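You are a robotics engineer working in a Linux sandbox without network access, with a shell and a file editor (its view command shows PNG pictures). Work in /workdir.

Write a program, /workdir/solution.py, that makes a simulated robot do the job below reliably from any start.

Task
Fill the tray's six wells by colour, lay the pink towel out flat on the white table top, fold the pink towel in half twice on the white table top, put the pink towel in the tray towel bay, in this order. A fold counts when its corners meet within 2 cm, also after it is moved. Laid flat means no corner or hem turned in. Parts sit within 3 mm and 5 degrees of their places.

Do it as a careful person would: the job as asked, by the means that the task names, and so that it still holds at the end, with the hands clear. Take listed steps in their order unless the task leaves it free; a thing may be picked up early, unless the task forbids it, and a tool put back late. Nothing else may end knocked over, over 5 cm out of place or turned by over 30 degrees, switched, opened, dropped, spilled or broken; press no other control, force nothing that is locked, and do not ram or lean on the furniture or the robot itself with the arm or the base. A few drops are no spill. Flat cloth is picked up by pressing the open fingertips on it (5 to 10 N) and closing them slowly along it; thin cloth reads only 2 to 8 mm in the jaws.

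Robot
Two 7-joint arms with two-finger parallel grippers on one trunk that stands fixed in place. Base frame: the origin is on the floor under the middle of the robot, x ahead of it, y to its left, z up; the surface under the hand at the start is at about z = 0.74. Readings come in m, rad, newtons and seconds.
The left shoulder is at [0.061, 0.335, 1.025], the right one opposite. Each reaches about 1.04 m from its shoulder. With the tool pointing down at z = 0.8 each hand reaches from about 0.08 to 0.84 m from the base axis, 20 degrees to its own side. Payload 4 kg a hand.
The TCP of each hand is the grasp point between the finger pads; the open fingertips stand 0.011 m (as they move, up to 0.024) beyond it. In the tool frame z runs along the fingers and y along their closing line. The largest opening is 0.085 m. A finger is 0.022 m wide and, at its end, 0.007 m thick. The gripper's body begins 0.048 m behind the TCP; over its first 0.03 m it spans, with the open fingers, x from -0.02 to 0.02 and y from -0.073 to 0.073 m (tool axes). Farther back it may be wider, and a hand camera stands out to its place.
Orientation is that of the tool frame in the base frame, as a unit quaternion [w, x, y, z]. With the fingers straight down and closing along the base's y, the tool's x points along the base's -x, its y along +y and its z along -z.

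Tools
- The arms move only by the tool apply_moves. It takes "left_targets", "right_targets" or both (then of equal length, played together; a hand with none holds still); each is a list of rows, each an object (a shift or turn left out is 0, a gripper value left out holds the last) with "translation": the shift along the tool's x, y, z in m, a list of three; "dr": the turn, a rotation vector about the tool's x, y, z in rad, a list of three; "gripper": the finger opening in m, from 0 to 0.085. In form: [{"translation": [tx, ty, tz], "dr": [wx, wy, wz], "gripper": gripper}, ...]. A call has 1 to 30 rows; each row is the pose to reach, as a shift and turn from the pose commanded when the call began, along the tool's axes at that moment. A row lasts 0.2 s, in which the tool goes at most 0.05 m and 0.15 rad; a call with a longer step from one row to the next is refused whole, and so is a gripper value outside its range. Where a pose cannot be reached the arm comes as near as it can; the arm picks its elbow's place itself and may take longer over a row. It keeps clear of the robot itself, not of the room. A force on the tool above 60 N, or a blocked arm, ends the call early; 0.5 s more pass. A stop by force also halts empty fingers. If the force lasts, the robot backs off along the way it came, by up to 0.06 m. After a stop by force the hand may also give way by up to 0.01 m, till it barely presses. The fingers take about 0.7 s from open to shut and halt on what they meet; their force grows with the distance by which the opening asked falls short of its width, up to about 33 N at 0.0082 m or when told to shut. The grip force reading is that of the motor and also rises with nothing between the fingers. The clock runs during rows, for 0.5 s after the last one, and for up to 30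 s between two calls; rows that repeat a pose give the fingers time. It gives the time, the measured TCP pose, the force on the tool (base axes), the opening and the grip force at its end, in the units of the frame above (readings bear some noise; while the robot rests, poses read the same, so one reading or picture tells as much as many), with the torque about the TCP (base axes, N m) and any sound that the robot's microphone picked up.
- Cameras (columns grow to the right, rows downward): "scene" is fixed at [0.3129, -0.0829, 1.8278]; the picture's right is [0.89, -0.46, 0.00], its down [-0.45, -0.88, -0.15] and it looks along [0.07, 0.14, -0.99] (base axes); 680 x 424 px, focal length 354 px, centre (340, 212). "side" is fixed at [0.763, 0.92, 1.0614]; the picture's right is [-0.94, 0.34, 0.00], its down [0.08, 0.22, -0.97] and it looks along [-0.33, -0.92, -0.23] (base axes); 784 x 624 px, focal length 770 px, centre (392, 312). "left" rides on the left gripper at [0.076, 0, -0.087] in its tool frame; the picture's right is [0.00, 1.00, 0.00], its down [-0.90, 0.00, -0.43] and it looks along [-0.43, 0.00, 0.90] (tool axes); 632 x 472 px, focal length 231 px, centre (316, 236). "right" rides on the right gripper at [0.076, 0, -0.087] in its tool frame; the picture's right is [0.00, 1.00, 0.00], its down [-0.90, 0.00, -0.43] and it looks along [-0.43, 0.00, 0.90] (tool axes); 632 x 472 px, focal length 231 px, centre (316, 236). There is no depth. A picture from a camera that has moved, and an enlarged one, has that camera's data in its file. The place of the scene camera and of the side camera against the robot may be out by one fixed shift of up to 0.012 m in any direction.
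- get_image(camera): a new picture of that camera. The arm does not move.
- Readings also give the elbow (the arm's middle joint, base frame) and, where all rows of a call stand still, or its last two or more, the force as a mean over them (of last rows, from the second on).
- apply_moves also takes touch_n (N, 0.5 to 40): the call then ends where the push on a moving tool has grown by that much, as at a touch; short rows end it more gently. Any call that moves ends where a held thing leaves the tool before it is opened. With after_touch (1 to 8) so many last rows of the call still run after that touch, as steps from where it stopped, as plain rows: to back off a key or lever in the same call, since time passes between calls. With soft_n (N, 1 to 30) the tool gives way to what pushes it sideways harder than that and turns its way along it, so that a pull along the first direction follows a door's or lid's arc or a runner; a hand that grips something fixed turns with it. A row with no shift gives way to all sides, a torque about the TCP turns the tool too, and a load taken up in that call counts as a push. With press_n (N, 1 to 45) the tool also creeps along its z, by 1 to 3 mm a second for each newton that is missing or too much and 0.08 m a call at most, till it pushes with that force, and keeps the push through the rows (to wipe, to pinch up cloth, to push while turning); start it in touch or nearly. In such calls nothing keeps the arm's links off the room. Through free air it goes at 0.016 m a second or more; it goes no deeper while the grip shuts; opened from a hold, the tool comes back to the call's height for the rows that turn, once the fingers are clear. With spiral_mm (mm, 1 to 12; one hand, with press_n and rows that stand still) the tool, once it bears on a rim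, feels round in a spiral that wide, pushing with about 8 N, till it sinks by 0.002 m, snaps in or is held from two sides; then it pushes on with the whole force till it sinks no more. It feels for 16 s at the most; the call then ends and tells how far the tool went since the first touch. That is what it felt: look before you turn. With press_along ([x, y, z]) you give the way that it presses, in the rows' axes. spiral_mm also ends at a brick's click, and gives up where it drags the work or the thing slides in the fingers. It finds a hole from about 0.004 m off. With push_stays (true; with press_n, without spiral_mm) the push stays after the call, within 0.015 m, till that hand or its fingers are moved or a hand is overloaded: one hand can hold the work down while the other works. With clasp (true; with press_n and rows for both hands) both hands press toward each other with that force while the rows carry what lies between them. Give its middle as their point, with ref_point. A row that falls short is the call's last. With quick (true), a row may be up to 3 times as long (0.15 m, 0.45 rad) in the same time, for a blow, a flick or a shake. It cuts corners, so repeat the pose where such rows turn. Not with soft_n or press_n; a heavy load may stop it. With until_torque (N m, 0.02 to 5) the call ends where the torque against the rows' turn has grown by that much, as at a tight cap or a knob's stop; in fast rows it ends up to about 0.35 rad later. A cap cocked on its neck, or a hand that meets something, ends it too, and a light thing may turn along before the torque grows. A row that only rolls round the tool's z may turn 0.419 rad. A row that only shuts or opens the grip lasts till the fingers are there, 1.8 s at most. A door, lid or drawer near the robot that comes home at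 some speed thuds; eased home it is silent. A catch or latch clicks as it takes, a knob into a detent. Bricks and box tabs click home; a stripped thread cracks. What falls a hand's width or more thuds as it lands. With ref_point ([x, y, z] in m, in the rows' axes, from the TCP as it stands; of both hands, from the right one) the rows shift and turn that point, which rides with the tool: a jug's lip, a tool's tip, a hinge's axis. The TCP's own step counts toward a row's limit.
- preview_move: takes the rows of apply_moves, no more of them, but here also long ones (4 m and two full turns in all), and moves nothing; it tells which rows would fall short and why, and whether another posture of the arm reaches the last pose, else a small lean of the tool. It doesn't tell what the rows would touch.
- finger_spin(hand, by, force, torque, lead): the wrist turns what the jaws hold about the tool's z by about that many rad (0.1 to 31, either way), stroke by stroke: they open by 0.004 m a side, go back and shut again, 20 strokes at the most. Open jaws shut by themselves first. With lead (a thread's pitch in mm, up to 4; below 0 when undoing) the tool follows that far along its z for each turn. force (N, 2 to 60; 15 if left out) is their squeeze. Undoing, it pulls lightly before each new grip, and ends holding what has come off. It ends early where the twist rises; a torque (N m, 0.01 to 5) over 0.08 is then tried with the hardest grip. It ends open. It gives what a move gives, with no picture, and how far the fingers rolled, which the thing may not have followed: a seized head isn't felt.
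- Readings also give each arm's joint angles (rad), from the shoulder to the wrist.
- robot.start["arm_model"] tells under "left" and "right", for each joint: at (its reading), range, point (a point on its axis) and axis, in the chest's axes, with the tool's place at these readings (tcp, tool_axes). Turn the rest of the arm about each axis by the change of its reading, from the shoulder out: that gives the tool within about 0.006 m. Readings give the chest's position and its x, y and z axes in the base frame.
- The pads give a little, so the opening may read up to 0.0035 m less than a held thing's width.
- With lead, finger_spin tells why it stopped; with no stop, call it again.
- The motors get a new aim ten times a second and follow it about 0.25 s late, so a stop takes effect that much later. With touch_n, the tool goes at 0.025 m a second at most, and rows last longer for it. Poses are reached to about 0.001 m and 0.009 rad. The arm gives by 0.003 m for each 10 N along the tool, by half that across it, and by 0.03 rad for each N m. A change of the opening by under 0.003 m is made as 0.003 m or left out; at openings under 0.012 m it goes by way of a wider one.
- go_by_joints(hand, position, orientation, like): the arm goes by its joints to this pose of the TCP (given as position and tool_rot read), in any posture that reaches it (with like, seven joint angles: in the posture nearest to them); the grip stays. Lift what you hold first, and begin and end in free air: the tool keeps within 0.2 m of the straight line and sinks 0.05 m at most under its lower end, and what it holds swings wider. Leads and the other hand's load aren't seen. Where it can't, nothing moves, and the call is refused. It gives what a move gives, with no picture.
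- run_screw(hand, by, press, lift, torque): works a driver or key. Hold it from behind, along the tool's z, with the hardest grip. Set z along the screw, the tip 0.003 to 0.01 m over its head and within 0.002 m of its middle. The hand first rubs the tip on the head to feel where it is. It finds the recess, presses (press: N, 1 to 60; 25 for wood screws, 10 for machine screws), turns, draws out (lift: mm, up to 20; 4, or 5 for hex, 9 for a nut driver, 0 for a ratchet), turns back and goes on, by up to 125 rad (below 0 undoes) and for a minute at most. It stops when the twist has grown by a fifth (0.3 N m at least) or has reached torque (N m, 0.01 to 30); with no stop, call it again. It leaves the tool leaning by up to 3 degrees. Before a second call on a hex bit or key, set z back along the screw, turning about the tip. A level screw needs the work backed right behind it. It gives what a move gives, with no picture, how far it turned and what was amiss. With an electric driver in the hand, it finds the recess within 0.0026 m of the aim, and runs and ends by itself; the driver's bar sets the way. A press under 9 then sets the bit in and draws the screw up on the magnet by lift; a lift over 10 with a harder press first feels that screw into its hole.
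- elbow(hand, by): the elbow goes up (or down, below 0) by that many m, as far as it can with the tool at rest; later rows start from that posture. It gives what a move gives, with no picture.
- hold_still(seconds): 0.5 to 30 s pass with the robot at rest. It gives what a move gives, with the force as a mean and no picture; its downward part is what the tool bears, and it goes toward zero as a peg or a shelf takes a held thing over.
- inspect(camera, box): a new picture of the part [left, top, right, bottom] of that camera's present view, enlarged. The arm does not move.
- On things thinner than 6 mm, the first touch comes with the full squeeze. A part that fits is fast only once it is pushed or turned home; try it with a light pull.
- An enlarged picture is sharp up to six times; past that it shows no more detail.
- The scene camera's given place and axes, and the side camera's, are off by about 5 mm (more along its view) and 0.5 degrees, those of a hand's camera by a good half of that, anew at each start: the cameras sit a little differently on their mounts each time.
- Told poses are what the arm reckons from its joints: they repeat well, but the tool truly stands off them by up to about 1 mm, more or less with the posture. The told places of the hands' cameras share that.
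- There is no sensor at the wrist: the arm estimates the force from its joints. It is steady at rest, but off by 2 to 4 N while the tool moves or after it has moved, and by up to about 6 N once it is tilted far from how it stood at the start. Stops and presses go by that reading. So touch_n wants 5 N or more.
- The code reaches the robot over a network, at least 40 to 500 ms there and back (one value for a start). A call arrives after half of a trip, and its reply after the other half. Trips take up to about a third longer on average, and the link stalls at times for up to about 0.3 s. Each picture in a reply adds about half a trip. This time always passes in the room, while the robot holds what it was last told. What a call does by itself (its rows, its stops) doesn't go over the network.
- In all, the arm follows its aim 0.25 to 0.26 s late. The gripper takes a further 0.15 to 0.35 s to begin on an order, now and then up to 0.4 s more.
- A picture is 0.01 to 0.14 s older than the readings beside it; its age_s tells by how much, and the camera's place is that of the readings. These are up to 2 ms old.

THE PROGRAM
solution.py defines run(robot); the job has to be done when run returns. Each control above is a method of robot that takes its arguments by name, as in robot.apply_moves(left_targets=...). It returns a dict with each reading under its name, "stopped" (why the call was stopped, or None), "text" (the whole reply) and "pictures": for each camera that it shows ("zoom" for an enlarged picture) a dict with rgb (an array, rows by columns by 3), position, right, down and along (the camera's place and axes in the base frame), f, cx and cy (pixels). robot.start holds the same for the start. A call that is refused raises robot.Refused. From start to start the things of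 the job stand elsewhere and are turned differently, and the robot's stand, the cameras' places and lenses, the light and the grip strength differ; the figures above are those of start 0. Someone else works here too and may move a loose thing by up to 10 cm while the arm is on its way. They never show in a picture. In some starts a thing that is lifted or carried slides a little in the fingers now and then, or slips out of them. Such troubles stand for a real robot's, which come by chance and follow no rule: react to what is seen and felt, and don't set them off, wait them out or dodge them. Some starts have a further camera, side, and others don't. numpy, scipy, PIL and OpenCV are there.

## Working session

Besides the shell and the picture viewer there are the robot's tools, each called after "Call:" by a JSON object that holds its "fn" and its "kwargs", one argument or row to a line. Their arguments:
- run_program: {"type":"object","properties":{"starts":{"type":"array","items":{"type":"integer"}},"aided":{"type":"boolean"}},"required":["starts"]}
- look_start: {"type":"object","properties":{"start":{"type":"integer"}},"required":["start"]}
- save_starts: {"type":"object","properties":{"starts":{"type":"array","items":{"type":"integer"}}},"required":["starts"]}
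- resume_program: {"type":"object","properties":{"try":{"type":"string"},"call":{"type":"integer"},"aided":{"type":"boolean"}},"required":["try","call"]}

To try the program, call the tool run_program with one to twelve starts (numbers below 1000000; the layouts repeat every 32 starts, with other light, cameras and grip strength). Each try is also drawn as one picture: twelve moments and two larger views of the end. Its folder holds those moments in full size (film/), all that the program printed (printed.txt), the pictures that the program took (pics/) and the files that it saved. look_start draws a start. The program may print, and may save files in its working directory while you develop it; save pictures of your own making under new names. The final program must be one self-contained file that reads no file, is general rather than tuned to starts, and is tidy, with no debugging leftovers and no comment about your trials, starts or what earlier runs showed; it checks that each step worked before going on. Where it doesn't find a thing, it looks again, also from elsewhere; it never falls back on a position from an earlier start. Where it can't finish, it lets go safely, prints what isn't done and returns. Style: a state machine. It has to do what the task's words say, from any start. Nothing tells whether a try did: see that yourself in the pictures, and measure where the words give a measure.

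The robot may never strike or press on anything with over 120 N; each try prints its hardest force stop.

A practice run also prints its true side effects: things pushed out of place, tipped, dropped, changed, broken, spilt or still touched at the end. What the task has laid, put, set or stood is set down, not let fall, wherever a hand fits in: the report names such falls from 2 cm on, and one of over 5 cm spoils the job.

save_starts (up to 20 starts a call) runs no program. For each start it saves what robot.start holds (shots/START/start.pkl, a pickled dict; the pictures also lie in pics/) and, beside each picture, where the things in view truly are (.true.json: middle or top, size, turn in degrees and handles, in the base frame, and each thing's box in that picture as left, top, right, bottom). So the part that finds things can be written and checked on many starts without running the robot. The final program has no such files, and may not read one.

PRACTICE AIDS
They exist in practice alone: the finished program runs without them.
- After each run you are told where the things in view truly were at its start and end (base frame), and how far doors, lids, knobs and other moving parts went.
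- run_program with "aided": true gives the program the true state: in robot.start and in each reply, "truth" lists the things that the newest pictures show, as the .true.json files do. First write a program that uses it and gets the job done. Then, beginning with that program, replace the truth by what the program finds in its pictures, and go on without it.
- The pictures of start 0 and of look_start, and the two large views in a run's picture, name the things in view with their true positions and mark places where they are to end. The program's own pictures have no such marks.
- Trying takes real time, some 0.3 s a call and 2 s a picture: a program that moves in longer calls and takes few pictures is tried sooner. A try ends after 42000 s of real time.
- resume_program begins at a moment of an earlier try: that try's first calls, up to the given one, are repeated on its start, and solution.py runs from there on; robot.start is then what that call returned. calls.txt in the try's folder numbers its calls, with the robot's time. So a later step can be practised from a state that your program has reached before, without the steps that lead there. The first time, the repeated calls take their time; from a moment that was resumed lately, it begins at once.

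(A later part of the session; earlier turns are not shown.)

```bash
cd /workdir/dev; cat src/60_spread* src/70_fold* src/90_job*
```

```text
# ------------------------------------------------------------------ handling cloth

PINCH_OPENING = 0.040
PINCH_FORCE = 7
HOVER = 0.06
EMPTY_JAWS = 0.0015
BEST_WORK_PLACE = np.array([0.49, 0.0])     # where both hands reach all of the towel
FORWARD = np.array([1.0, 0.0])


def tips_at(xy, z, yaw, lean=(0.0, 0.0), opening=0.005):
    """The pose with the fingertips at a place."""
    pose = Pose(at_height(xy, z), yaw, lean)
    return pose.but(by=-pose.rot[:, 2] * tip_length(opening))


def closing_yaw(direction):
    """A yaw at which the jaws close along a level direction."""
    return angle_of(direction) - math.pi / 2


def hand_points(pose):
    """Points on the hand's boxes, for keeping the other hand off them."""
    shares = np.array(list(itertools.product((0, 1), (0, 1), (0, 0.33, 0.67, 1))))
    boxes = hand_boxes(PINCH_OPENING)
    return pose.xyz + (boxes[:, :1] + shares * (boxes[:, 1:] - boxes[:, :1])).reshape(-1, 3) @ pose.rot.T


class ClothHands:
    """Pinching, holding and letting go of cloth, and looking at it."""

    def __init__(self, arms, eyes):
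        self.arms, self.eyes = arms, eyes
        self.table_z = eyes.table_z
        self.towel_at = None
        self.latest = None          # the latest relief

    def within_reach(self, paths):
        return {h: [self.arms.leant_into_reach(h, pose) for pose in path] for h, path in paths.items()}

    def fly(self, goals, height=0.20):
        """Takes empty hands up, across and down to their goals."""
        paths = {}
        for h, goal in goals.items():
            ends = [p.but(z=max(p.xyz[2], self.table_z + height)) for p in (self.arms.aim[h], goal)]
            paths[h] = [ends[0].towards(ends[1], k / 5) for k in range(6)] + [goal]
        self.arms.go(self.within_reach(paths))

    def aside(self, hand):
        """The pose of a hand that is out of the way."""
        xy = (0.36, 0.56 if hand == "left" else -0.66)
        yaw = np.clip(self.arms.aim[hand].yaw, *(self.arms.middle_yaw(hand, xy) + np.array([-1.9, 1.9])))
        return Pose(at_height(xy, self.table_z + 0.32), yaw)

    # -- looking

    def facing(self, xy, distance, leans=((0.0, 0.0),)):
        """Poses of the left hand that have a place in the middle of what its camera sees past the
        fingers, one for each lean, and leant further all alike if the arm's reach calls for it."""
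        outward = unit(xy - self.arms.shoulder["left"][:2])
        yaw = nearest_turn(math.pi, self.arms.middle_yaw("left", xy))
        for extra in sorted(np.arange(-0.4, 0.9, 0.04), key=abs):
            poses = [Pose(at_height(xy, self.table_z), yaw, lean + extra * outward) for lean in leans]
            poses = [pose.but(by=-pose.rot @ [0.076 - 0.09 * distance, 0.0, distance - 0.087]) for pose in poses]
            if all(self.arms.reaches("left", pose) for pose in poses):
                return poses
        raise Setback("the left hand cannot look at the towel")

    def towel_bounds(self, view):
        """The corners of a box round the towel, if a view shows it."""
        places = grid((0.12, -0.85), (1.1, 0.7), 0.005)
        patch = largest_patch(plan_map([view], "pink", places, self.table_z + 2 * LAYER) > 0.5)
        return (places[patch].min(0), places[patch].max(0)) if patch.sum() > 200 else None

    def find_towel(self):
        """Looks where the towel was last seen, then over the whole table. Returns a box round it."""
        known = [] if self.towel_at is None else [self.towel_at]
        for xy in known + [np.array(xy) for xy in ((0.62, 0.2), (0.5, -0.15), (0.45, 0.4))]:
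            for _ in range(3):
                self.fly({"left": self.facing(xy, 0.44)[0], "right": self.aside("right")})
                bounds = self.towel_bounds(self.eyes.look("left"))
                if bounds is None:
                    break
                self.towel_at = np.mean(bounds, 0)
                if norm(self.towel_at - xy) < 0.08:
                    return bounds
                xy = self.towel_at
        raise Setback("the towel is not in sight")

    def relief(self):
        """Measures the towel in three enlarged pictures from different places."""
        low, high = self.find_towel()
        low, high = low - 0.025, high + 0.025
        box = at_height(list(itertools.product(*zip(low, high))), self.table_z + LAYER)
        distance = np.clip(1.15 * (high - low).max(), 0.28, 0.44)
        views = []
        for pose in self.facing(self.towel_at, distance, 0.15 * heading(np.radians([0, 120, 240]))):
            self.arms.go({"left": pose})
            views.append(self.eyes.close_up(self.eyes.look("left"), "left", box, margin=0))
        self.latest = Relief(views, low, high, self.table_z)
        keep(self.latest, low, high)
        return self.latest

    # -- choosing poses

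    def leanings(self, hand, spot, yaw, z):
        """The reachable poses with the open fingertips round a spot, each with what its lean costs."""
        options = []
        for roll, pitch in itertools.product((0, 0.17, -0.17, 0.35, -0.35, 0.5, -0.5), (0, 0.12, -0.12, 0.24)):
            pose = tips_at(spot.xy, z, yaw, roll * left_of(spot.inward) + pitch * spot.inward, PINCH_OPENING)
            if self.arms.reaches(hand, pose) and self.arms.reaches(hand, pose.but(by=UP * HOVER)):
                options.append((abs(roll) + 3 * abs(pitch), pose))
        return options

    def apart(self, left, right):
        """Whether the hands, and the arms as seen from above, are clear of each other."""
        arms = [np.linspace(self.arms.shoulder[h], p.xyz - WRIST_TO_TCP * p.rot[:, 2], 12)[:, :2]
                for h, p in zip(HANDS, (left, right))]
        return (norm(arms[0][:, None] - arms[1]).min() > 0.17
                and left.clearance(PINCH_OPENING, hand_points(right)).min() > 0.02
                and right.clearance(PINCH_OPENING, hand_points(left)).min() > 0.02)

    def side_by_side(self, spots, yaws, z):
        """The cost and the poses of the least leaning way to have both hands at their spots."""
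        options = itertools.product(*(self.leanings(h, spots[h], yaws[h], z) for h in HANDS))
        for (a, left), (b, right) in sorted(options, key=lambda o: o[0][0] ** 2 + o[1][0] ** 2)[:120]:
            if self.apart(left, right):
                return a + b, {"left": left, "right": right}
        return math.inf, None

    # -- pinching

    def displacement(self, hand, relief, xy, reach):
        """How far the towel's outline round a place seems to be from where the relief has it."""
        half, z = 0.035, self.table_z + LAYER / 2
        patch = relief.value(relief.covered, grid(xy - half, xy + half, CELL)).astype(np.float32)
        places = at_height(grid(xy - half - reach, xy + half + reach, CELL), z)
        view = self.eyes.close_up(self.eyes.look(hand), hand, places[::20, ::20])
        pixels = view.project(places)
        shown, seen = view.sample(view.mask("pink"), pixels), view.sees(pixels).astype(np.float32)
        misses = (cv2.matchTemplate(seen - shown, patch, cv2.TM_CCORR) + cv2.matchTemplate(shown, 1 - patch, cv2.TM_CCORR)
                  + 0.1 * cv2.matchTemplate(1 - seen, np.ones_like(patch), cv2.TM_CCORR)) / patch.size
        offset = np.array(np.unravel_index(misses.argmin(), misses.shape)) * CELL - reach
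        note('displacement', hand, offset * 1000, misses.min(), seen.mean())
        if misses.min() > 0.1 or np.abs(offset).max() > reach - 2 * CELL:
            raise Setback("the towel is not where it was")
        return offset

    def pinch(self, poses, opening=PINCH_OPENING, force=PINCH_FORCE):
        """Presses the open fingertips on the cloth and closes them along it."""
        arms = self.arms
        self.fly({h: pose.but(by=UP * HOVER, grip=opening) for h, pose in poses.items()})
        arms.go({h: pose.but(by=UP * 0.006) for h, pose in poses.items()}, speed=0.15)
        for _ in range(4):
            arms.go({h: arms.aim[h].but() for h in poses}, rest=4, press_n=force)
            if all(arms.reading[h + "_force"][2] > force / 2 for h in poses):
                break
        arms.go({h: arms.aim[h].but(grip=0.0) for h in poses}, press_n=force)
        note('pinched', {h: arms.width(h) for h in poses})
        self.check_hold(poses)

    def check_hold(self, hands):
        for hand in hands:
            if self.arms.width(hand) < EMPTY_JAWS:
                raise Setback(f"the {hand} hand has no hold on the towel")

    def let_go(self, hands, opening=PINCH_OPENING):
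        self.arms.go({h: self.arms.aim[h].but(grip=opening) for h in hands})
        self.arms.go(self.within_reach({h: [self.arms.aim[h].but(by=UP * HOVER)] for h in hands}))


# ------------------------------------------------------------------ laying the towel flat

class Spreader:
    """The states that open the towel out. It is lifted by the best hem in sight and drawn
    down onto the table, which bares more of its hems, until it is held by two corners."""

    def __init__(self, cloth):
        self.cloth, self.arms = cloth, cloth.arms
        self.table_z = cloth.table_z
        self.place = None           # the middle of the free room on the table
        self.relief = None
        self.plan = None
        self.chance = np.random.default_rng(0)

    def find_room(self, tray):
        self.place = np.array([BEST_WORK_PLACE[0], min(-0.03, tray.top[1] - 0.152 - 0.045 - TOWEL_SIDE / 2)])
        return "look at towel"

    def look(self):
        relief = self.relief = self.cloth.relief()
        in_place = norm(relief.middle - self.place) < 0.07
        note('relief', relief.middle, 'area', relief.area, 'corners', len(relief.corners), 'flat', relief.flat_corners() is not None)
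        if in_place and relief.flat_corners() is not None:
            return "first fold"
        if norm(relief.middle - self.place) < 0.2:
            for pair in relief.hem_pairs()[:40:3]:
                self.plan = self.plan_for_two(*pair)
                if self.plan:
                    return "spread by two"
        return "spread by one"

    def plan_for_two(self, a, b):
        """The poses that pinch a hem at two spots and those that set it down, or None."""
        plans = []
        for spots, trail in (({"left": a, "right": b}, FORWARD), ({"left": b, "right": a}, -FORWARD)):
            across = spots["left"].xy - spots["right"].xy
            if unit(across)[1] < -0.5:
                continue
            middle = self.place - (TOWEL_SIDE / 2 - 0.02) * trail
            spare = max(0.0, TOWEL_SIDE - 2 * CORNER_INSET - norm(across)) / 2
            middle = middle + [0, spare * (spots["left"].at_corner - spots["right"].at_corner)]
            ends = {h: Spot(middle + [0, side * norm(across) / 2], trail) for h, side in zip(HANDS, (1, -1))}
            for flips in itertools.product((0, math.pi), repeat=2):
                yaws = {h: nearest_turn(closing_yaw(spots[h].inward) + flip, self.arms.middle_yaw(h, spots[h].xy))
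                        for h, flip in zip(HANDS, flips)}
                end_yaws = {h: yaws[h] + nearest_turn(angle_of(trail) - angle_of(spots[h].inward), 0) for h in HANDS}
                cost, take = self.cloth.side_by_side(spots, yaws, self.table_z + LAYER)
                if take:
                    end_cost, put = self.cloth.side_by_side(ends, end_yaws, self.table_z + 2 * LAYER)
                    twist = sum((end_yaws[h] - self.arms.middle_yaw(h, ends[h].xy)) ** 2 for h in HANDS)
                    if put:
                        plans.append((cost + 0.5 * end_cost + 0.03 * twist, take, put, trail, a.at_corner and b.at_corner))
        return min(plans, key=lambda plan: plan[0])[1:] if plans else None

    def by_two(self):
        cloth, arms = self.cloth, self.arms
        take, put, trail, whole_hem = self.plan
        note('two', {h: (p.xyz, round(p.yaw, 2), p.lean) for h, p in take.items()}, trail, whole_hem)
        cloth.pinch(take)
        hang = TOWEL_SIDE + (0.02 if whole_hem else 0.08)
        put = {h: pose.but(by=-pose.rot[:, 2] * (tip_length(0.005) - tip_length(PINCH_OPENING))) for h, pose in put.items()}

        def over(back, up):
            return {h: pose.but(by=at_height(back * trail, up)) for h, pose in put.items()}
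        raised = {h: arms.aim[h].but(by=UP * 0.10) for h in HANDS}
        arms.go(cloth.within_reach(self.together([raised, *self.turning(raised, over(0.30, hang))])), rest=2)
        cloth.check_hold(HANDS)
        peek('hang')
        arms.go(cloth.within_reach(self.together(
            [over(0.29, 0.30), *(over(s - 0.02, s) for s in (0.25, 0.19, 0.13, 0.07)), over(-0.006, 0.025), put])), speed=0.2)
        cloth.let_go(HANDS)
        cloth.towel_at = self.place
        return "look at towel"

    @staticmethod
    def together(steps):
        return {h: [step[h] for step in steps] for h in steps[0]}

    @staticmethod
    def turning(start, end, count=6):
        """Steps from one pair of poses to another in which the hands come no nearer or farther on the way."""
        first, last = ((poses["left"].xyz - poses["right"].xyz)[:2] for poses in (start, end))
        steps = []
        for share in np.linspace(0, 1, count + 1)[1:]:
            step = {h: start[h].towards(end[h], share) for h in HANDS}
            middle = (step["left"].xyz + step["right"].xyz) / 2
            angle = angle_of(first) + share * nearest_turn(angle_of(last) - angle_of(first), 0)
            half = at_height(heading(angle) * ((1 - share) * norm(first) + share * norm(last)) / 2, 0.0)
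            steps.append({h: step[h].but(xyz=middle + side * half) for h, side in zip(HANDS, (1, -1))})
        return steps

    def lone_spots(self):
        """Spots for one hand: flat corners, then flat hems, then the outline's far ends."""
        relief = self.relief
        spots = [(0.1 + 0.1 * spot.at_corner, spot) for spot, _ in relief.hem_spots()]
        spots += [(0.0, Spot(xy + 0.016 * inward, inward)) for xy, inward in zip(relief.outline[::8], relief.inward[::8])]
        return [spot for _, spot in sorted(
            spots, key=lambda s: -s[0] - norm(s[1].xy - relief.middle) - 0.03 * self.chance.random())]

    def by_one(self):
        cloth, arms = self.cloth, self.arms
        for spot in self.lone_spots():
            jaws = spot.xy + np.outer(np.linspace(0, 0.024, 9), spot.inward)
            z = self.table_z + max(LAYER, np.median(self.relief.value(self.relief.height, jaws)))
            options = [(cost + 0.1 * abs(yaw - arms.middle_yaw(h, spot.xy)), h, pose) for h in HANDS
                       for yaw in [nearest_turn(closing_yaw(spot.inward), arms.middle_yaw(h, spot.xy), math.pi)]
                       for cost, pose in cloth.leanings(h, spot, yaw, z)]
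            if options:
                break
        else:
            raise Setback("the towel is out of reach")
        _, hand, take = min(options, key=lambda option: option[0])
        note('one', hand, take.xyz, take.lean, spot.at_corner)
        other = HANDS[hand == "left"]
        cloth.fly({other: cloth.aside(other)})
        cloth.pinch({hand: take})
        ends = [(self.place - 0.17 * trail, trail) for trail in heading(np.radians([-35, 35, 145, 215]))]
        xy, trail = min(ends, key=lambda end: abs(take.yaw + nearest_turn(angle_of(end[1]) - angle_of(spot.inward), 0)
                                                  - arms.middle_yaw(hand, end[0]))
                        + 3 * norm(end[0] - arms.shoulder[hand][:2]))
        yaw = take.yaw + nearest_turn(angle_of(trail) - angle_of(spot.inward), 0)
        put = tips_at(xy, self.table_z + 2 * LAYER, yaw)

        def over(back, up):
            return put.but(by=at_height(back * trail, up))
        start = arms.aim[hand]
        lifted = [start.but(by=at_height(0.25 * up * unit(self.place - spot.xy) * [0, 1], up)) for up in (0.1, 0.2, 0.3, 0.42)]
        arms.go(cloth.within_reach({hand: lifted + [lifted[-1].towards(over(0.36, 0.44), k / 4) for k in range(1, 5)]}), rest=2)
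        cloth.check_hold([hand])
        peek('hang')
        arms.go(cloth.within_reach({hand: [over(0.35, 0.39), *(over(s - 0.02, s) for s in (0.31, 0.25, 0.19, 0.13, 0.07)),
                                           over(-0.006, 0.025), put]}), speed=0.2)
        cloth.let_go([hand])
        cloth.towel_at = self.place
        return "look at towel"

    def put_down(self):
        """After a setback: lowers whatever is still held onto the table and lets go."""
        arms, cloth = self.arms, self.cloth
        held = [h for h in HANDS if arms.opening[h] == 0]
        if held:
            middle = np.mean([arms.aim[h].xyz for h in held], 0)
            if middle[2] > self.table_z + 0.08 and any(arms.width(h) >= EMPTY_JAWS for h in held):
                shift = self.place - middle[:2]
                arms.move(cloth.within_reach({h: [arms.aim[h].but(by=at_height(shift, 0.0)), arms.aim[h].but(
                    z=self.table_z + 0.06, by=at_height(shift - 0.1 * FORWARD, 0.0))] for h in held}), speed=0.2)
            cloth.let_go(held)
        return "look at towel"


# ------------------------------------------------------------------ folding and stowing the towel

# In the second fold the inner layer goes round a smaller bend than the outer one and ends up
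# further out. The first fold is laid askew, so that each end of the towel takes half of that.
FAN = math.pi * LAYER
SKEW = FAN / 2
END_INSET, END_OPENING = 0.030, 0.044       # the pinch on two layers
STACK_INSET, STACK_OPENING = 0.035, 0.050   # the pinch on four layers
SIDE_INSET = 0.050
FOUR_LAYERS = 0.0125


def arc(start, end, apex, shares):
    """Places on the way of a hem that is turned over; lower than a half circle, so the cloth stays slack."""
    shares = np.asarray(shares)[:, None]
    return start + (end - start) * (1 - np.cos(shares * math.pi)) / 2 + UP * apex * np.sin(shares * math.pi)


class Folder:
    """The states that fold the towel and put it in the bay."""

    def __init__(self, cloth):
        self.cloth, self.arms = cloth, cloth.arms
        self.table_z = cloth.table_z
        self.under = self.over = None   # the corners of the first fold's layers, by side
        self.stack = self.to_left = self.to_far = None

    def first_fold(self):
        """Both hands take the far corners and lay them on the near ones."""
        cloth, arms, relief = self.cloth, self.arms, self.cloth.latest
        corners = relief.flat_corners()
        corners = np.roll(corners, -np.argmax(corners @ [1, -1]), 0)
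        far, near = {"right": corners[0], "left": corners[1]}, {"left": corners[2], "right": corners[3]}
        to_left = unit(far["left"] - far["right"] + near["left"] - near["right"])
        to_far = -left_of(to_left)
        sides = dict(zip(HANDS, (1, -1)))
        spots = {h: Spot(far[h] - HEM_INSET * to_far - side * CORNER_INSET * to_left, -to_far) for h, side in sides.items()}
        yaws = {h: nearest_turn(closing_yaw(to_far), arms.middle_yaw(h, relief.middle), math.pi) for h in HANDS}
        take = cloth.side_by_side(spots, yaws, self.table_z + LAYER)[1]
        if take is None:
            raise Setback("the far corners are out of reach")
        top = {h: arms.leant_into_reach(h, tips_at((spots[h].xy + near[h]) / 2, self.table_z + 0.125, yaws[h])) for h in HANDS}
        cloth.fly({h: top[h].but(grip=PINCH_OPENING) for h in HANDS})
        before = {h: cloth.displacement(h, relief, near[h], 0.012) for h in HANDS}
        cloth.pinch(take)
        tell('pinched1')
        rise = {h: arc(arms.aim[h].xyz, at_height(2 * top[h].xyz - arms.aim[h].xyz, arms.aim[h].xyz[2]),
                       top[h].xyz[2] - arms.aim[h].xyz[2], np.arange(1, 6) / 12) for h in HANDS}
        arms.go(cloth.within_reach({h: [take[h].towards(top[h], k / 6).but(xyz=xyz) for k, xyz in enumerate(rise[h], 1)] + [top[h]]
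                                    for h in HANDS}), speed=0.2, rest=1)
        cloth.check_hold(HANDS)
        drawn = {h: cloth.displacement(h, relief, near[h], 0.036) - before[h] for h in HANDS}
        tell('top1')
        self.under = {h: near[h] + drawn[h] for h in HANDS}
        self.over = {h: self.under[h] - SKEW * (to_left + side * to_far) for h, side in sides.items()}
        ends = {h: self.over[h] - side * CORNER_INSET * to_left + (drawn[h] @ to_far + HEM_INSET + 0.004) * to_far
                for h, side in sides.items()}
        note('fold1', 'drawn', drawn, 'under', self.under, 'over', self.over, 'ends', ends)
        paths = {}
        for h in HANDS:
            end = tips_at(ends[h], self.table_z + 0.014, yaws[h])
            fall = arc(at_height(2 * top[h].xyz - end.xyz, end.xyz[2]), end.xyz, top[h].xyz[2] - end.xyz[2], np.arange(7, 13) / 12)
            paths[h] = [end.but(xyz=xyz) for xyz in fall]
        arms.go(cloth.within_reach(paths), speed=0.2)
        cloth.check_hold(HANDS)
        tell('held1')
        cloth.let_go(HANDS)
        self.to_left, self.to_far = to_left, to_far
        cloth.towel_at = relief.middle - 0.07 * to_far
        return "check first fold"

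    def check_first(self):
        self.cloth.relief()
        return "second fold"

    def second_fold(self):
        """The right hand takes the left end and lays it on the right end."""
        cloth, arms, relief = self.cloth, self.arms, self.cloth.latest
        left, right = ((self.under[h] + self.over[h]) / 2 for h in HANDS)
        to_left, to_far = self.to_left, self.to_far
        start = left - END_INSET * to_left + SIDE_INSET * to_far
        yaw = nearest_turn(closing_yaw(to_left), arms.middle_yaw("right", relief.middle), math.pi)
        take = arms.leant_into_reach("right", tips_at(start, self.table_z + 2 * LAYER, yaw, opening=END_OPENING))
        top = tips_at(start - 0.125 * to_left, self.table_z + 0.125, yaw)
        cloth.fly({"left": cloth.aside("left"), "right": top.but(grip=END_OPENING)})
        before = cloth.displacement("right", relief, right, 0.012)
        cloth.pinch({"right": take}, END_OPENING)
        tell('pinched2')
        now = arms.aim["right"]
        rise = arc(now.xyz, at_height(2 * top.xyz - now.xyz, now.xyz[2]), top.xyz[2] - now.xyz[2], np.arange(1, 7) / 12)
        arms.go(cloth.within_reach({"right": [now.towards(top, k / 6).but(xyz=xyz) for k, xyz in enumerate(rise, 1)]}), speed=0.2, rest=1)
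        cloth.check_hold(["right"])
        drawn = cloth.displacement("right", relief, right, 0.036) - before
        tell('top2')
        self.stack = right + drawn
        end = at_height(self.stack + SIDE_INSET * to_far + (END_INSET + drawn @ to_left + 0.017) * to_left, self.table_z + 0.035)
        note('fold2', 'drawn', drawn, 'stack', self.stack, 'start', start, 'end', end)
        tips = top.xyz - UP * tip_length(0.005)
        fall = arc(at_height(2 * tips - end, end[2]), end, tips[2] - end[2], np.arange(7, 13) / 12)
        arms.go({"right": [tips_at(xyz, xyz[2], yaw, min(1.0, k / 5) * 0.96 * to_left) for k, xyz in enumerate(fall, 1)]}, speed=0.2)
        cloth.check_hold(["right"])
        tell('held2')
        arms.go({"right": arms.aim["right"].but(by=UP * 0.004, grip=0.030)})
        now = arms.aim["right"]
        arms.go({"right": [now.but(by=-0.05 * now.rot[:, 2]), tips_at(end[:2] - 0.1 * to_left, self.table_z + 0.18, yaw)]})
        cloth.towel_at = self.stack + 0.075 * (to_left + to_far)
        return "check second fold"

    def check_second(self):
        self.cloth.relief()
        return "stow"

    def stow(self, tray):
        """The left hand takes all four layers next to the corners and draws the packet down into the bay."""
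        cloth, arms, relief = self.cloth, self.arms, self.cloth.latest
        start = self.stack + STACK_INSET * self.to_left + SIDE_INSET * self.to_far
        yaw = nearest_turn(closing_yaw(self.to_left), arms.middle_yaw("left", start), math.pi)
        take = arms.leant_into_reach("left", tips_at(start, self.table_z + 4 * LAYER, yaw, opening=STACK_OPENING))
        cloth.pinch({"left": take}, STACK_OPENING, 8)
        if arms.width("left") < FOUR_LAYERS:
            raise Setback("the pinch has not caught all four layers")
        trail = tray.rot[:2, 1]
        turn = nearest_turn(angle_of(trail) - angle_of(self.to_left), 0)
        end = tray.place([0.0, BAY_SHIFT])[:2] + (turn_about(UP * turn) @ at_height(start - relief.middle, 0.0))[:2] + 0.015 * trail
        floor = self.table_z + TRAY_FLOOR
        lift = [tips_at(start + d * self.to_left, self.table_z + z, yaw) for d, z in ((0.03, 0.08), (0.07, 0.175))]
        lay = [tips_at(end + d * trail, floor + z, yaw + turn) for d, z in ((0.09, 0.17), (0.09, 0.118), (0.057, 0.089), (0.012, 0.06), (-0.012, 0.047), (0.0, 0.012))]
        arms.go(cloth.within_reach({"left": lift + [lift[-1].towards(lay[0], k / 4) for k in range(1, 5)]}), speed=0.18, rest=2)
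        cloth.check_hold(["left"])
        tell('carried')
        arms.go(cloth.within_reach({"left": lay[1:]}), speed=0.12)
        arms.go({"left": arms.aim["left"].but(grip=STACK_OPENING)}, press_n=5)
        arms.go(cloth.within_reach({"left": [arms.aim["left"].but(by=UP * 0.08)]}))
        cloth.towel_at = tray.place([0.0, BAY_SHIFT])[:2]
        return "check bay"

    def check_bay(self):
        self.cloth.relief()
        return "done"


# ------------------------------------------------------------------ the state machine

class Job:
    def __init__(self, robot):
        self.arms = Arms(robot)
        self.eyes = Eyes(robot, self.arms)
        self.wells = wells = WellFiller(self.arms, self.eyes)
        self.cloth = ClothHands(self.arms, self.eyes)
        self.spreader = spreader = Spreader(self.cloth)
        self.folder = folder = Folder(self.cloth)
        # state: (what it does, the state that follows a setback, how often it may be entered)
        self.states = {
            "prepare": (self.prepare, "prepare", 2),
            "locate tray": (wells.locate_tray, "locate tray", 4),
            "survey": (wells.survey, "survey", 10),
            "choose": (wells.choose, "survey", 25),
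            "approach": (wells.approach, "survey", 30),
            "grasp": (wells.grasp, "let go", 20),
            "carry": (wells.carry, "let go", 20),
            "insert": (wells.insert, "let go", 20),
            "release": (wells.release, "survey", 15),
            "check wells": (wells.check, "survey", 6),
            "find room": (lambda: spreader.find_room(wells.tray), "find room", 3),
            "look at towel": (spreader.look, "look at towel", 9),
            "spread by one": (spreader.by_one, "put down", 20),
            "spread by two": (spreader.by_two, "put down", 30),
            "put down": (spreader.put_down, "look at towel", 20),
            "first fold": (folder.first_fold, "put down", 6),
            "check first fold": (folder.check_first, "look at towel", 6),
            "second fold": (folder.second_fold, "put down", 6),
            "check second fold": (folder.check_second, "look at towel", 6),
            "stow": (lambda: folder.stow(wells.tray), "put down", 6),
            "check bay": (folder.check_bay, "done", 6),
            "let go": (self.let_go, "survey", 10),
        }

    def prepare(self):
        """Brings both arms into their easy posture, the right one out of the way."""
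        for hand, xy in (("right", (0.40, -0.45)), ("left", (0.45, 0.30))):
            self.arms.swing(hand, Pose(at_height(xy, TABLE_Z + 0.30), self.arms.middle_yaw(hand, xy)))
        return "locate tray"

    def let_go(self):
        arms = self.arms
        arms.grip("left", min(FULL_OPEN, arms.width("left") + 0.01))
        self.wells.held = None
        return "survey"

    def run(self, state="prepare"):
        visits = dict.fromkeys(self.states, 0)
        while state != "done":
            action, after_setback, allowed = self.states[state]
            visits[state] += 1
            if visits[state] > allowed:
                print("given up in", state)
                return
            note('==', state, self.wells.target)
            try:
                state = action()
            except Setback as setback:
                print(f"{state}: {setback}")
                state = after_setback
```

```bash
cd /workdir/dev; cat dbg.py r1.py build.py sh.sh res.sh e31.py; sed -n '/^def hang1/,/^def [a-z]/p;/^def hanglay/,/^def [a-z]/p;/^def relay1/,/^def [a-z]/p;/^def fold2k/,/^def [a-z]/p;/^def corner_views/,/^def [a-z]/p' xg.py | head -220
```

```text
np.set_printoptions(precision=4, suppress=True, linewidth=200)
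ROBOT = None
import builtins
def print(*a, **k):
    with open('log.txt', 'a') as f: builtins.print(*a, **k, file=f)
def note(*a):
    print(f"[{JOB.arms.reading['time']:6.1f}]", *[round(float(x), 4) if isinstance(x, (float, np.floating)) else x for x in a])
class Spy:
    def __init__(self, robot):
        self._r = robot; self.start = robot.start; self.Refused = robot.Refused; self.truth = {}; self.n = 0; self.aided = 'truth' in robot.start
        self._see(robot.start)
    def _see(self, r):
        for t in r.get('truth', []) or []: self.truth[t['name']] = t
    def __getattr__(self, name):
        def call(**k):
            r = getattr(self._r, name)(**k); self.n += 1; self._see(r)
            snd = [l for l in r['text'].split('\n') if 'sound' in l.lower() or 'heard' in l.lower()]
            if snd: print('   SOUND', self.n, snd)
            if r.get('stopped') and 'as much as was asked' not in r['stopped']: print('   STOP', self.n, r['stopped'])
            if 'out of reach' in r['text']: print('   REACH', self.n, [l for l in r['text'].split('\n') if 'out of reach' in l])
            return r
        return call
def terr(part):
    t = [v for k, v in ROBOT.truth.items() if k.startswith(part.kind.colour)]
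    if not t: return ''
    t = t[0]
    return 'err ' + str(((part.at(part.kind.height / 2) - t['centre']) * 1000).round(1)) + (' TILT %s' % t['tilt'] if t['tilt'] else '')
import pickle, time
NK = 0
def plain(o):
    if isinstance(o, View): return dict(rgb=np.clip(o.raw, 0, 255).astype(np.uint8), f=o.f, cx=o.centre[0], cy=o.centre[1], position=o.place, right=o.axes[:, 0], down=o.axes[:, 1], along=o.axes[:, 2], white=o.white, hidden=np.packbits(o.hidden > 0))
    if isinstance(o, Tray): return dict(top=o.top, rot=o.rot, wells=o.wells)
    if isinstance(o, list): return [plain(x) for x in o]
    return o
_vinit = View.__init__
def _vi(self, picture, *a, **k):
    _vinit(self, picture, *a, **k); self.raw = picture['rgb']
View.__init__ = _vi
def stash(tag, **things):
    global NK
    NK += 1
    if ROBOT.aided: ROBOT.get_image(camera='scene')
    things = {k: plain(v) for k, v in things.items()}
    things.update(truth=dict(ROBOT.truth), call=ROBOT.n, mount=JOB.eyes.mount, tray_=plain(JOB.wells.tray), place=JOB.spreader.place, folder={k: v for k, v in vars(JOB.folder).items() if k not in ('cloth', 'arms')})
    pickle.dump(things, open(f'k{NK:02d}_{tag}.pkl', 'wb'))
    t = ROBOT.truth.get('pink towel')
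    print('   KEEP', NK, tag, 'call', ROBOT.n, t and t['lies_open'], t and t['own_corners'])
def keep(relief, low, high):
    stash('relief', views=relief.views, low=low, high=high)
def peek(tag):
    if 'side' in ROBOT.start['pictures']: ROBOT.get_image(camera='side')
def tell(tag):
    if ROBOT.aided:
        ROBOT.get_image(camera='scene'); peek(tag)
        r = JOB.arms.reading
        print('   TELL', tag, ROBOT.n, ROBOT.truth['pink towel']['own_corners'], [r[h + '_position'] for h in HANDS], [r[h + '_grip_width'] for h in HANDS])
def revive(path):
    d = pickle.load(open(path, 'rb'))
    JOB.eyes.mount.update(d['mount']); JOB.wells.tray = Tray(**d['tray_']); JOB.spreader.place = d['place']
    JOB.wells.seated = {c: np.eye(3) for c in KINDS}
    for h in HANDS: JOB.arms.opening[h] = JOB.arms.width(h)
    for k, v in d.get('folder', {}).items(): setattr(JOB.folder, k, v)
    if 'low' in d:
        views = []
        for p in d['views']:
            v = View(p, p['white']); v.hidden = np.unpackbits(p['hidden'])[:v.height * v.width].reshape(v.height, v.width) * np.uint8(255); views.append(v)
        JOB.cloth.latest = Relief(views, d['low'], d['high'], 0.74); JOB.cloth.towel_at = JOB.cloth.latest.middle
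def run(robot):
    global JOB, ROBOT
    ROBOT = Spy(robot)
    JOB = Job(ROBOT)
    JOB.run()
    print('calls', ROBOT.n)
import glob,sys
src=''.join(open(f).read() for f in sorted(glob.glob('/workdir/dev/src/*.py')))
open('/workdir/dev/sol.py','w').write(src)
if len(sys.argv)>1:
    open('/workdir/solution.py','w').write(src+''.join('\n\n'+open('/workdir/dev/'+a).read() for a in sys.argv[1:] if a!='final'))
cd /workdir/runs; d=$(ls -d [0-9]*_start* | sort | tail -1); echo $d; cut -c1-170 $d/log.txt; python3 ../dev/mont.py ../dev/m1.png ${1:-3} ${2:-560} $(ls $d/s*.png)
# usage: res.sh run kNN state  -> builds a resume program, prints the call number
f=$(ls /workdir/runs/$1/$2_*.pkl)
cat > /workdir/dev/r2.py <<EOT
def run(robot):
    global JOB, ROBOT
    ROBOT = Spy(robot)
    JOB = Job(ROBOT)
    revive('$f')
    $4
    JOB.run('$3')
    print('calls', ROBOT.n)
EOT
cd /workdir/dev; python3 build.py dbg.py r2.py
def run(robot):
    import glob
    begin(robot, glob.glob('/workdir/runs/030_start18/k05*')[0])
    at = at_height(tc()[:, :2].mean(0), 0.752)
    corner_views('corner', 'right', at, unit([1., -1.]))
    JOB.cloth.towel_at = at[:2] + [-0.07, 0.07]
    JOB.cloth.relief()
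def hanglay(spots, yaws, trail, d0, phis, report, lean_end=0.85, zend=0.028, z0=LAYER, opening=0.04, force=7):
    cloth, arms, tz = JOB.cloth, JOB.arms, 0.74
    cloth.pinch({h: arms.leant_into_reach(h, tips_at(spots[h], tz + z0, yaws[h], opening=opening)) for h in spots}, opening, force)
    def at(d, z, ln): return {h: tips_at(spots[h] + (d0 + d) * trail, tz + z, yaws[h], ln * trail) for h in spots}
    def go(*steps, **k): arms.go(Spreader.together(steps), **k)
    arms.go(cloth.within_reach(Spreader.together([at(-d0, 0.1, 0), at(-d0, 0.18, 0)])))
    for n, phi in enumerate(phis):
        if n: go(at(0.06, 0.11, lean_end), at(0.14, 0.18, lean_end))
        go(at(0.17, 0.18, phi), rest=4)
        c = C(); print('   hang z', {k: round(v[2] * 1000 - 740) for k, v in c.items()}, end='')
        go(at(0.16, 0.14, phi), at(0.09, 0.10, phi), at(0.06, 0.085, phi), at(0.02, 0.05, (phi + lean_end) / 2), at(0, zend, lean_end), speed=0.12)
        print(' phi', phi, report({k: v[:2] for k, v in C().items()}), [round(arms.width(h) * 1000, 1) for h in spots])
    arms.go({h: arms.aim[h].but(grip=0.026, by=UP * 0.004) for h in spots})
    arms.go(cloth.within_reach({h: [arms.aim[h].but(by=-0.03 * arms.aim[h].rot[:, 2]), at(-0.03, 0.14, 0.3)[h]] for h in spots}))
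    c = show('folded', False); print('   ', report(c)); snap('end')
    return c
def hang1(phis, x_end=0.58, side=0.04, **k):
def hang1(phis, x_end=0.58, side=0.04, **k):
    c = show('flat', False)
    far, near = {'left': c['fl'], 'right': c['fr']}, {'left': c['nl'], 'right': c['nr']}
    to_left = unit(far["left"] - far["right"] + near["left"] - near["right"]); to_far = -left_of(to_left)
    middle = sum(c.values()) / 4
    spots = {h: (far[h] + near[h]) / 2 - s * side * to_left for h, s in SIDES.items()}
    yaws = {h: nearest_turn(closing_yaw(to_far), JOB.arms.middle_yaw(h, middle), math.pi) for h in HANDS}
    def report(c): return ' '.join(f"{s}: over {(c['f' + s] - c['n' + s]) @ to_far * 1000:.0f} s {(c['f' + s] - c['n' + s]) @ to_left * 1000:.0f}" for s in 'lr')
    return hanglay(spots, yaws, to_far, x_end - middle[0], phis, report, **k)
def hang2b(phis, hand='right', side=0.045, d0=-0.1, offset=0.0, opening=0.044, **k):
def relay1(oL=0.014, oR=-0.005, s=-0.0095, landing=0.02, zend=0.03, inset=0.008, side=0.016, lean=0.0, opening=0.04, up=0.07, pics=True):
    cloth, arms, tz = JOB.cloth, JOB.arms, 0.74
    c = show('strip', False)
    a = unit(c['Tl'] - c['Tr']); o = -left_of(a)
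    spots = {h: c['T' + h[0]] - inset * o - sd * side * a for h, sd in SIDES.items()}
    yaws = {h: nearest_turn(closing_yaw(o), arms.middle_yaw(h, sum(c.values()) / 4), math.pi) for h in HANDS}
    cloth.pinch({h: arms.leant_into_reach(h, tips_at(spots[h], tz + 2 * LAYER, yaws[h], opening=opening)) for h in HANDS}, opening)
    show('pinched', False)
    def go(*steps, **k): arms.go(cloth.within_reach(Spreader.together(steps)), **k)
    go({h: tips_at(spots[h] - 0.005 * o, tz + 0.04, yaws[h]) for h in HANDS}, {h: tips_at(spots[h] - 0.03 * o, tz + up + 0.012, yaws[h]) for h in HANDS}, speed=0.15, rest=1)
    c = show('up', False)
    if pics: snap('up', half=0.2)
    a = unit(c['Bl'] - c['Br']); o = -left_of(a)
    width = norm(spots['left'] - spots['right'])
    goal = {'left': c['Bl'] + oL * o, 'right': c['Br'] + oR * o}
    a2 = unit(goal['left'] - goal['right']); mid = (goal['left'] + goal['right']) / 2 + s * a
    ends = {h: mid + sd * width / 2 * a2 - landing * o for h, sd in SIDES.items()}
    go({h: tips_at(ends[h] - 0.01 * o, tz + zend + 0.025, yaws[h], -lean * o) for h in HANDS}, {h: tips_at(ends[h], tz + zend, yaws[h], -lean * o) for h in HANDS}, speed=0.1)
    print('   held', rep1(show('held', False)), 'lean', [arms.aim[h].lean for h in HANDS])
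    if pics: snap('held', half=0.2)
    arms.go({h: arms.aim[h].but(grip=0.05) for h in HANDS})
    arms.go(cloth.within_reach({h: [arms.aim[h].but(by=-0.05 * arms.aim[h].rot[:, 2])] for h in HANDS}))
    c = show('laid', False); print('RESULT', (oL, oR, s), rep1(c), 'beyond tips', [round((c['T' + h[0]] - ends[h]) @ o * 1000) for h in HANDS])
    if pics: snap('laid', half=0.2)
def fold2b(inset=0.018, side=0.055, opening=0.044, apex=0.135, lean=0.96, zend=0.03, landing=0.012, force=7, wide=0.05, lean0=0.0):
def fold2k(inset=0.030, side=0.050, opening=0.044, apex=0.125, lean=0.96, zend=0.035, landing=0.056, zb=0.027, force=7, pics=True, wide=0.03):
    cloth, arms, tz = JOB.cloth, JOB.arms, 0.74
    c = show('strip', False); print('   ', rep1(c))
    left, right = (c['Bl'] + c['Tl']) / 2, (c['Br'] + c['Tr']) / 2
    a = unit(left - right); o = -left_of(a)
    start = left - inset * a - side * o
    yaw = nearest_turn(closing_yaw(a), arms.middle_yaw("right", (left + right) / 2), math.pi)
    take = arms.leant_into_reach("right", tips_at(start, tz + 2 * LAYER, yaw, opening=opening))
    top = tips_at(start - 0.125 * a, tz + apex, yaw)
    cloth.fly({"left": cloth.aside("left"), "right": top.but(grip=opening)})
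    cloth.pinch({"right": take}, opening, force); show('pinched', False)
    now = arms.aim["right"]
    rise = arc(now.xyz, at_height(2 * top.xyz - now.xyz, now.xyz[2]), top.xyz[2] - now.xyz[2], np.arange(1, 7) / 12)
    arms.go(cloth.within_reach({"right": [now.towards(top, k / 6).but(xyz=xyz) for k, xyz in enumerate(rise, 1)]}), speed=0.2, rest=1)
    c = show('top', False)
    if pics: snap('top')
    stack = (c['Br'] + c['Tr']) / 2
    end = at_height(stack - side * o + landing * a, tz + zend)
    tips = top.xyz - UP * tip_length(0.005)
    fall = arc(at_height(2 * tips - end, end[2]), end, tips[2] - end[2], np.arange(7, 13) / 12)
    arms.go({"right": [tips_at(xyz, xyz[2], yaw, min(1.0, k / 5) * lean * a) for k, xyz in enumerate(fall, 1)]}, speed=0.2)
    print('   ', rel(show('held', False), -a))
    if pics: snap('held')
    arms.go({"right": arms.aim["right"].but(by=UP * 0.004, grip=wide)})
    now = arms.aim["right"]
    arms.go({"right": [now.but(by=-0.05 * now.rot[:, 2]), tips_at(end[:2] - 0.05 * a, tz + 0.12, yaw)]})
    print('RESULT2a', rel(show('open', False), -a))
    if pics: snap('open')
    b0 = end[:2] + 0.055 * a + 0.012 * o
    arms.go({"right": [tips_at(b0, tz + 0.10, yaw).but(grip=0.0), tips_at(b0, tz + zb + 0.004, yaw)]}, speed=0.15)
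    if pics: snap('brush0')
    arms.go({"right": [tips_at(b0 - 0.02 * a, tz + zb, yaw), tips_at(b0 - 0.06 * a, tz + zb, yaw)]}, speed=0.08)
    print('   ', rel(show('mid', False), -a))
    if pics: snap('brush1')
    arms.go({"right": [tips_at(b0 - 0.085 * a, tz + zb + 0.004, yaw), tips_at(b0 - 0.10 * a, tz + 0.10, yaw)]}, speed=0.08)
    c = show('folded', False); print('RESULT2', rel(c, -a))
    if pics: snap('end')
def aimed(hand, at, towards, elevation, distance, shift=np.zeros(3)):
def corner_views(tag, hand, at, diag, oblique=True):
    arms, eyes = JOB.arms, JOB.eyes
    box = at + 0.04 * np.array([[1, 1, 0], [-1, 1, 0], [1, -1, 0], [-1, -1, 0]])
    views = []
    base = aimed(hand, at, -diag, 1.35, 0.21)
    poses = [base.but(by=at_height(0.04 * heading(np.radians(k)), 0.0), grip=0.085) for k in (0, 120, 240)]
    if oblique: poses += [aimed(hand, at, heading(angle_of(-diag) + d), 0.85, 0.21) for d in (-0.5, 0.5)]
    for n, pose in enumerate(poses):
        print('   view', n, pose.xyz, round(pose.yaw, 2), pose.lean, arms.reaches(hand, pose))
        if not arms.reaches(hand, pose): continue
        if not views: JOB.cloth.fly({hand: pose}, 0.15)
        else: arms.go({hand: pose})
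        views.append(eyes.close_up(eyes.look(hand), hand, box, 0))
    stash(tag, views=views, at=at, diag=diag)
```

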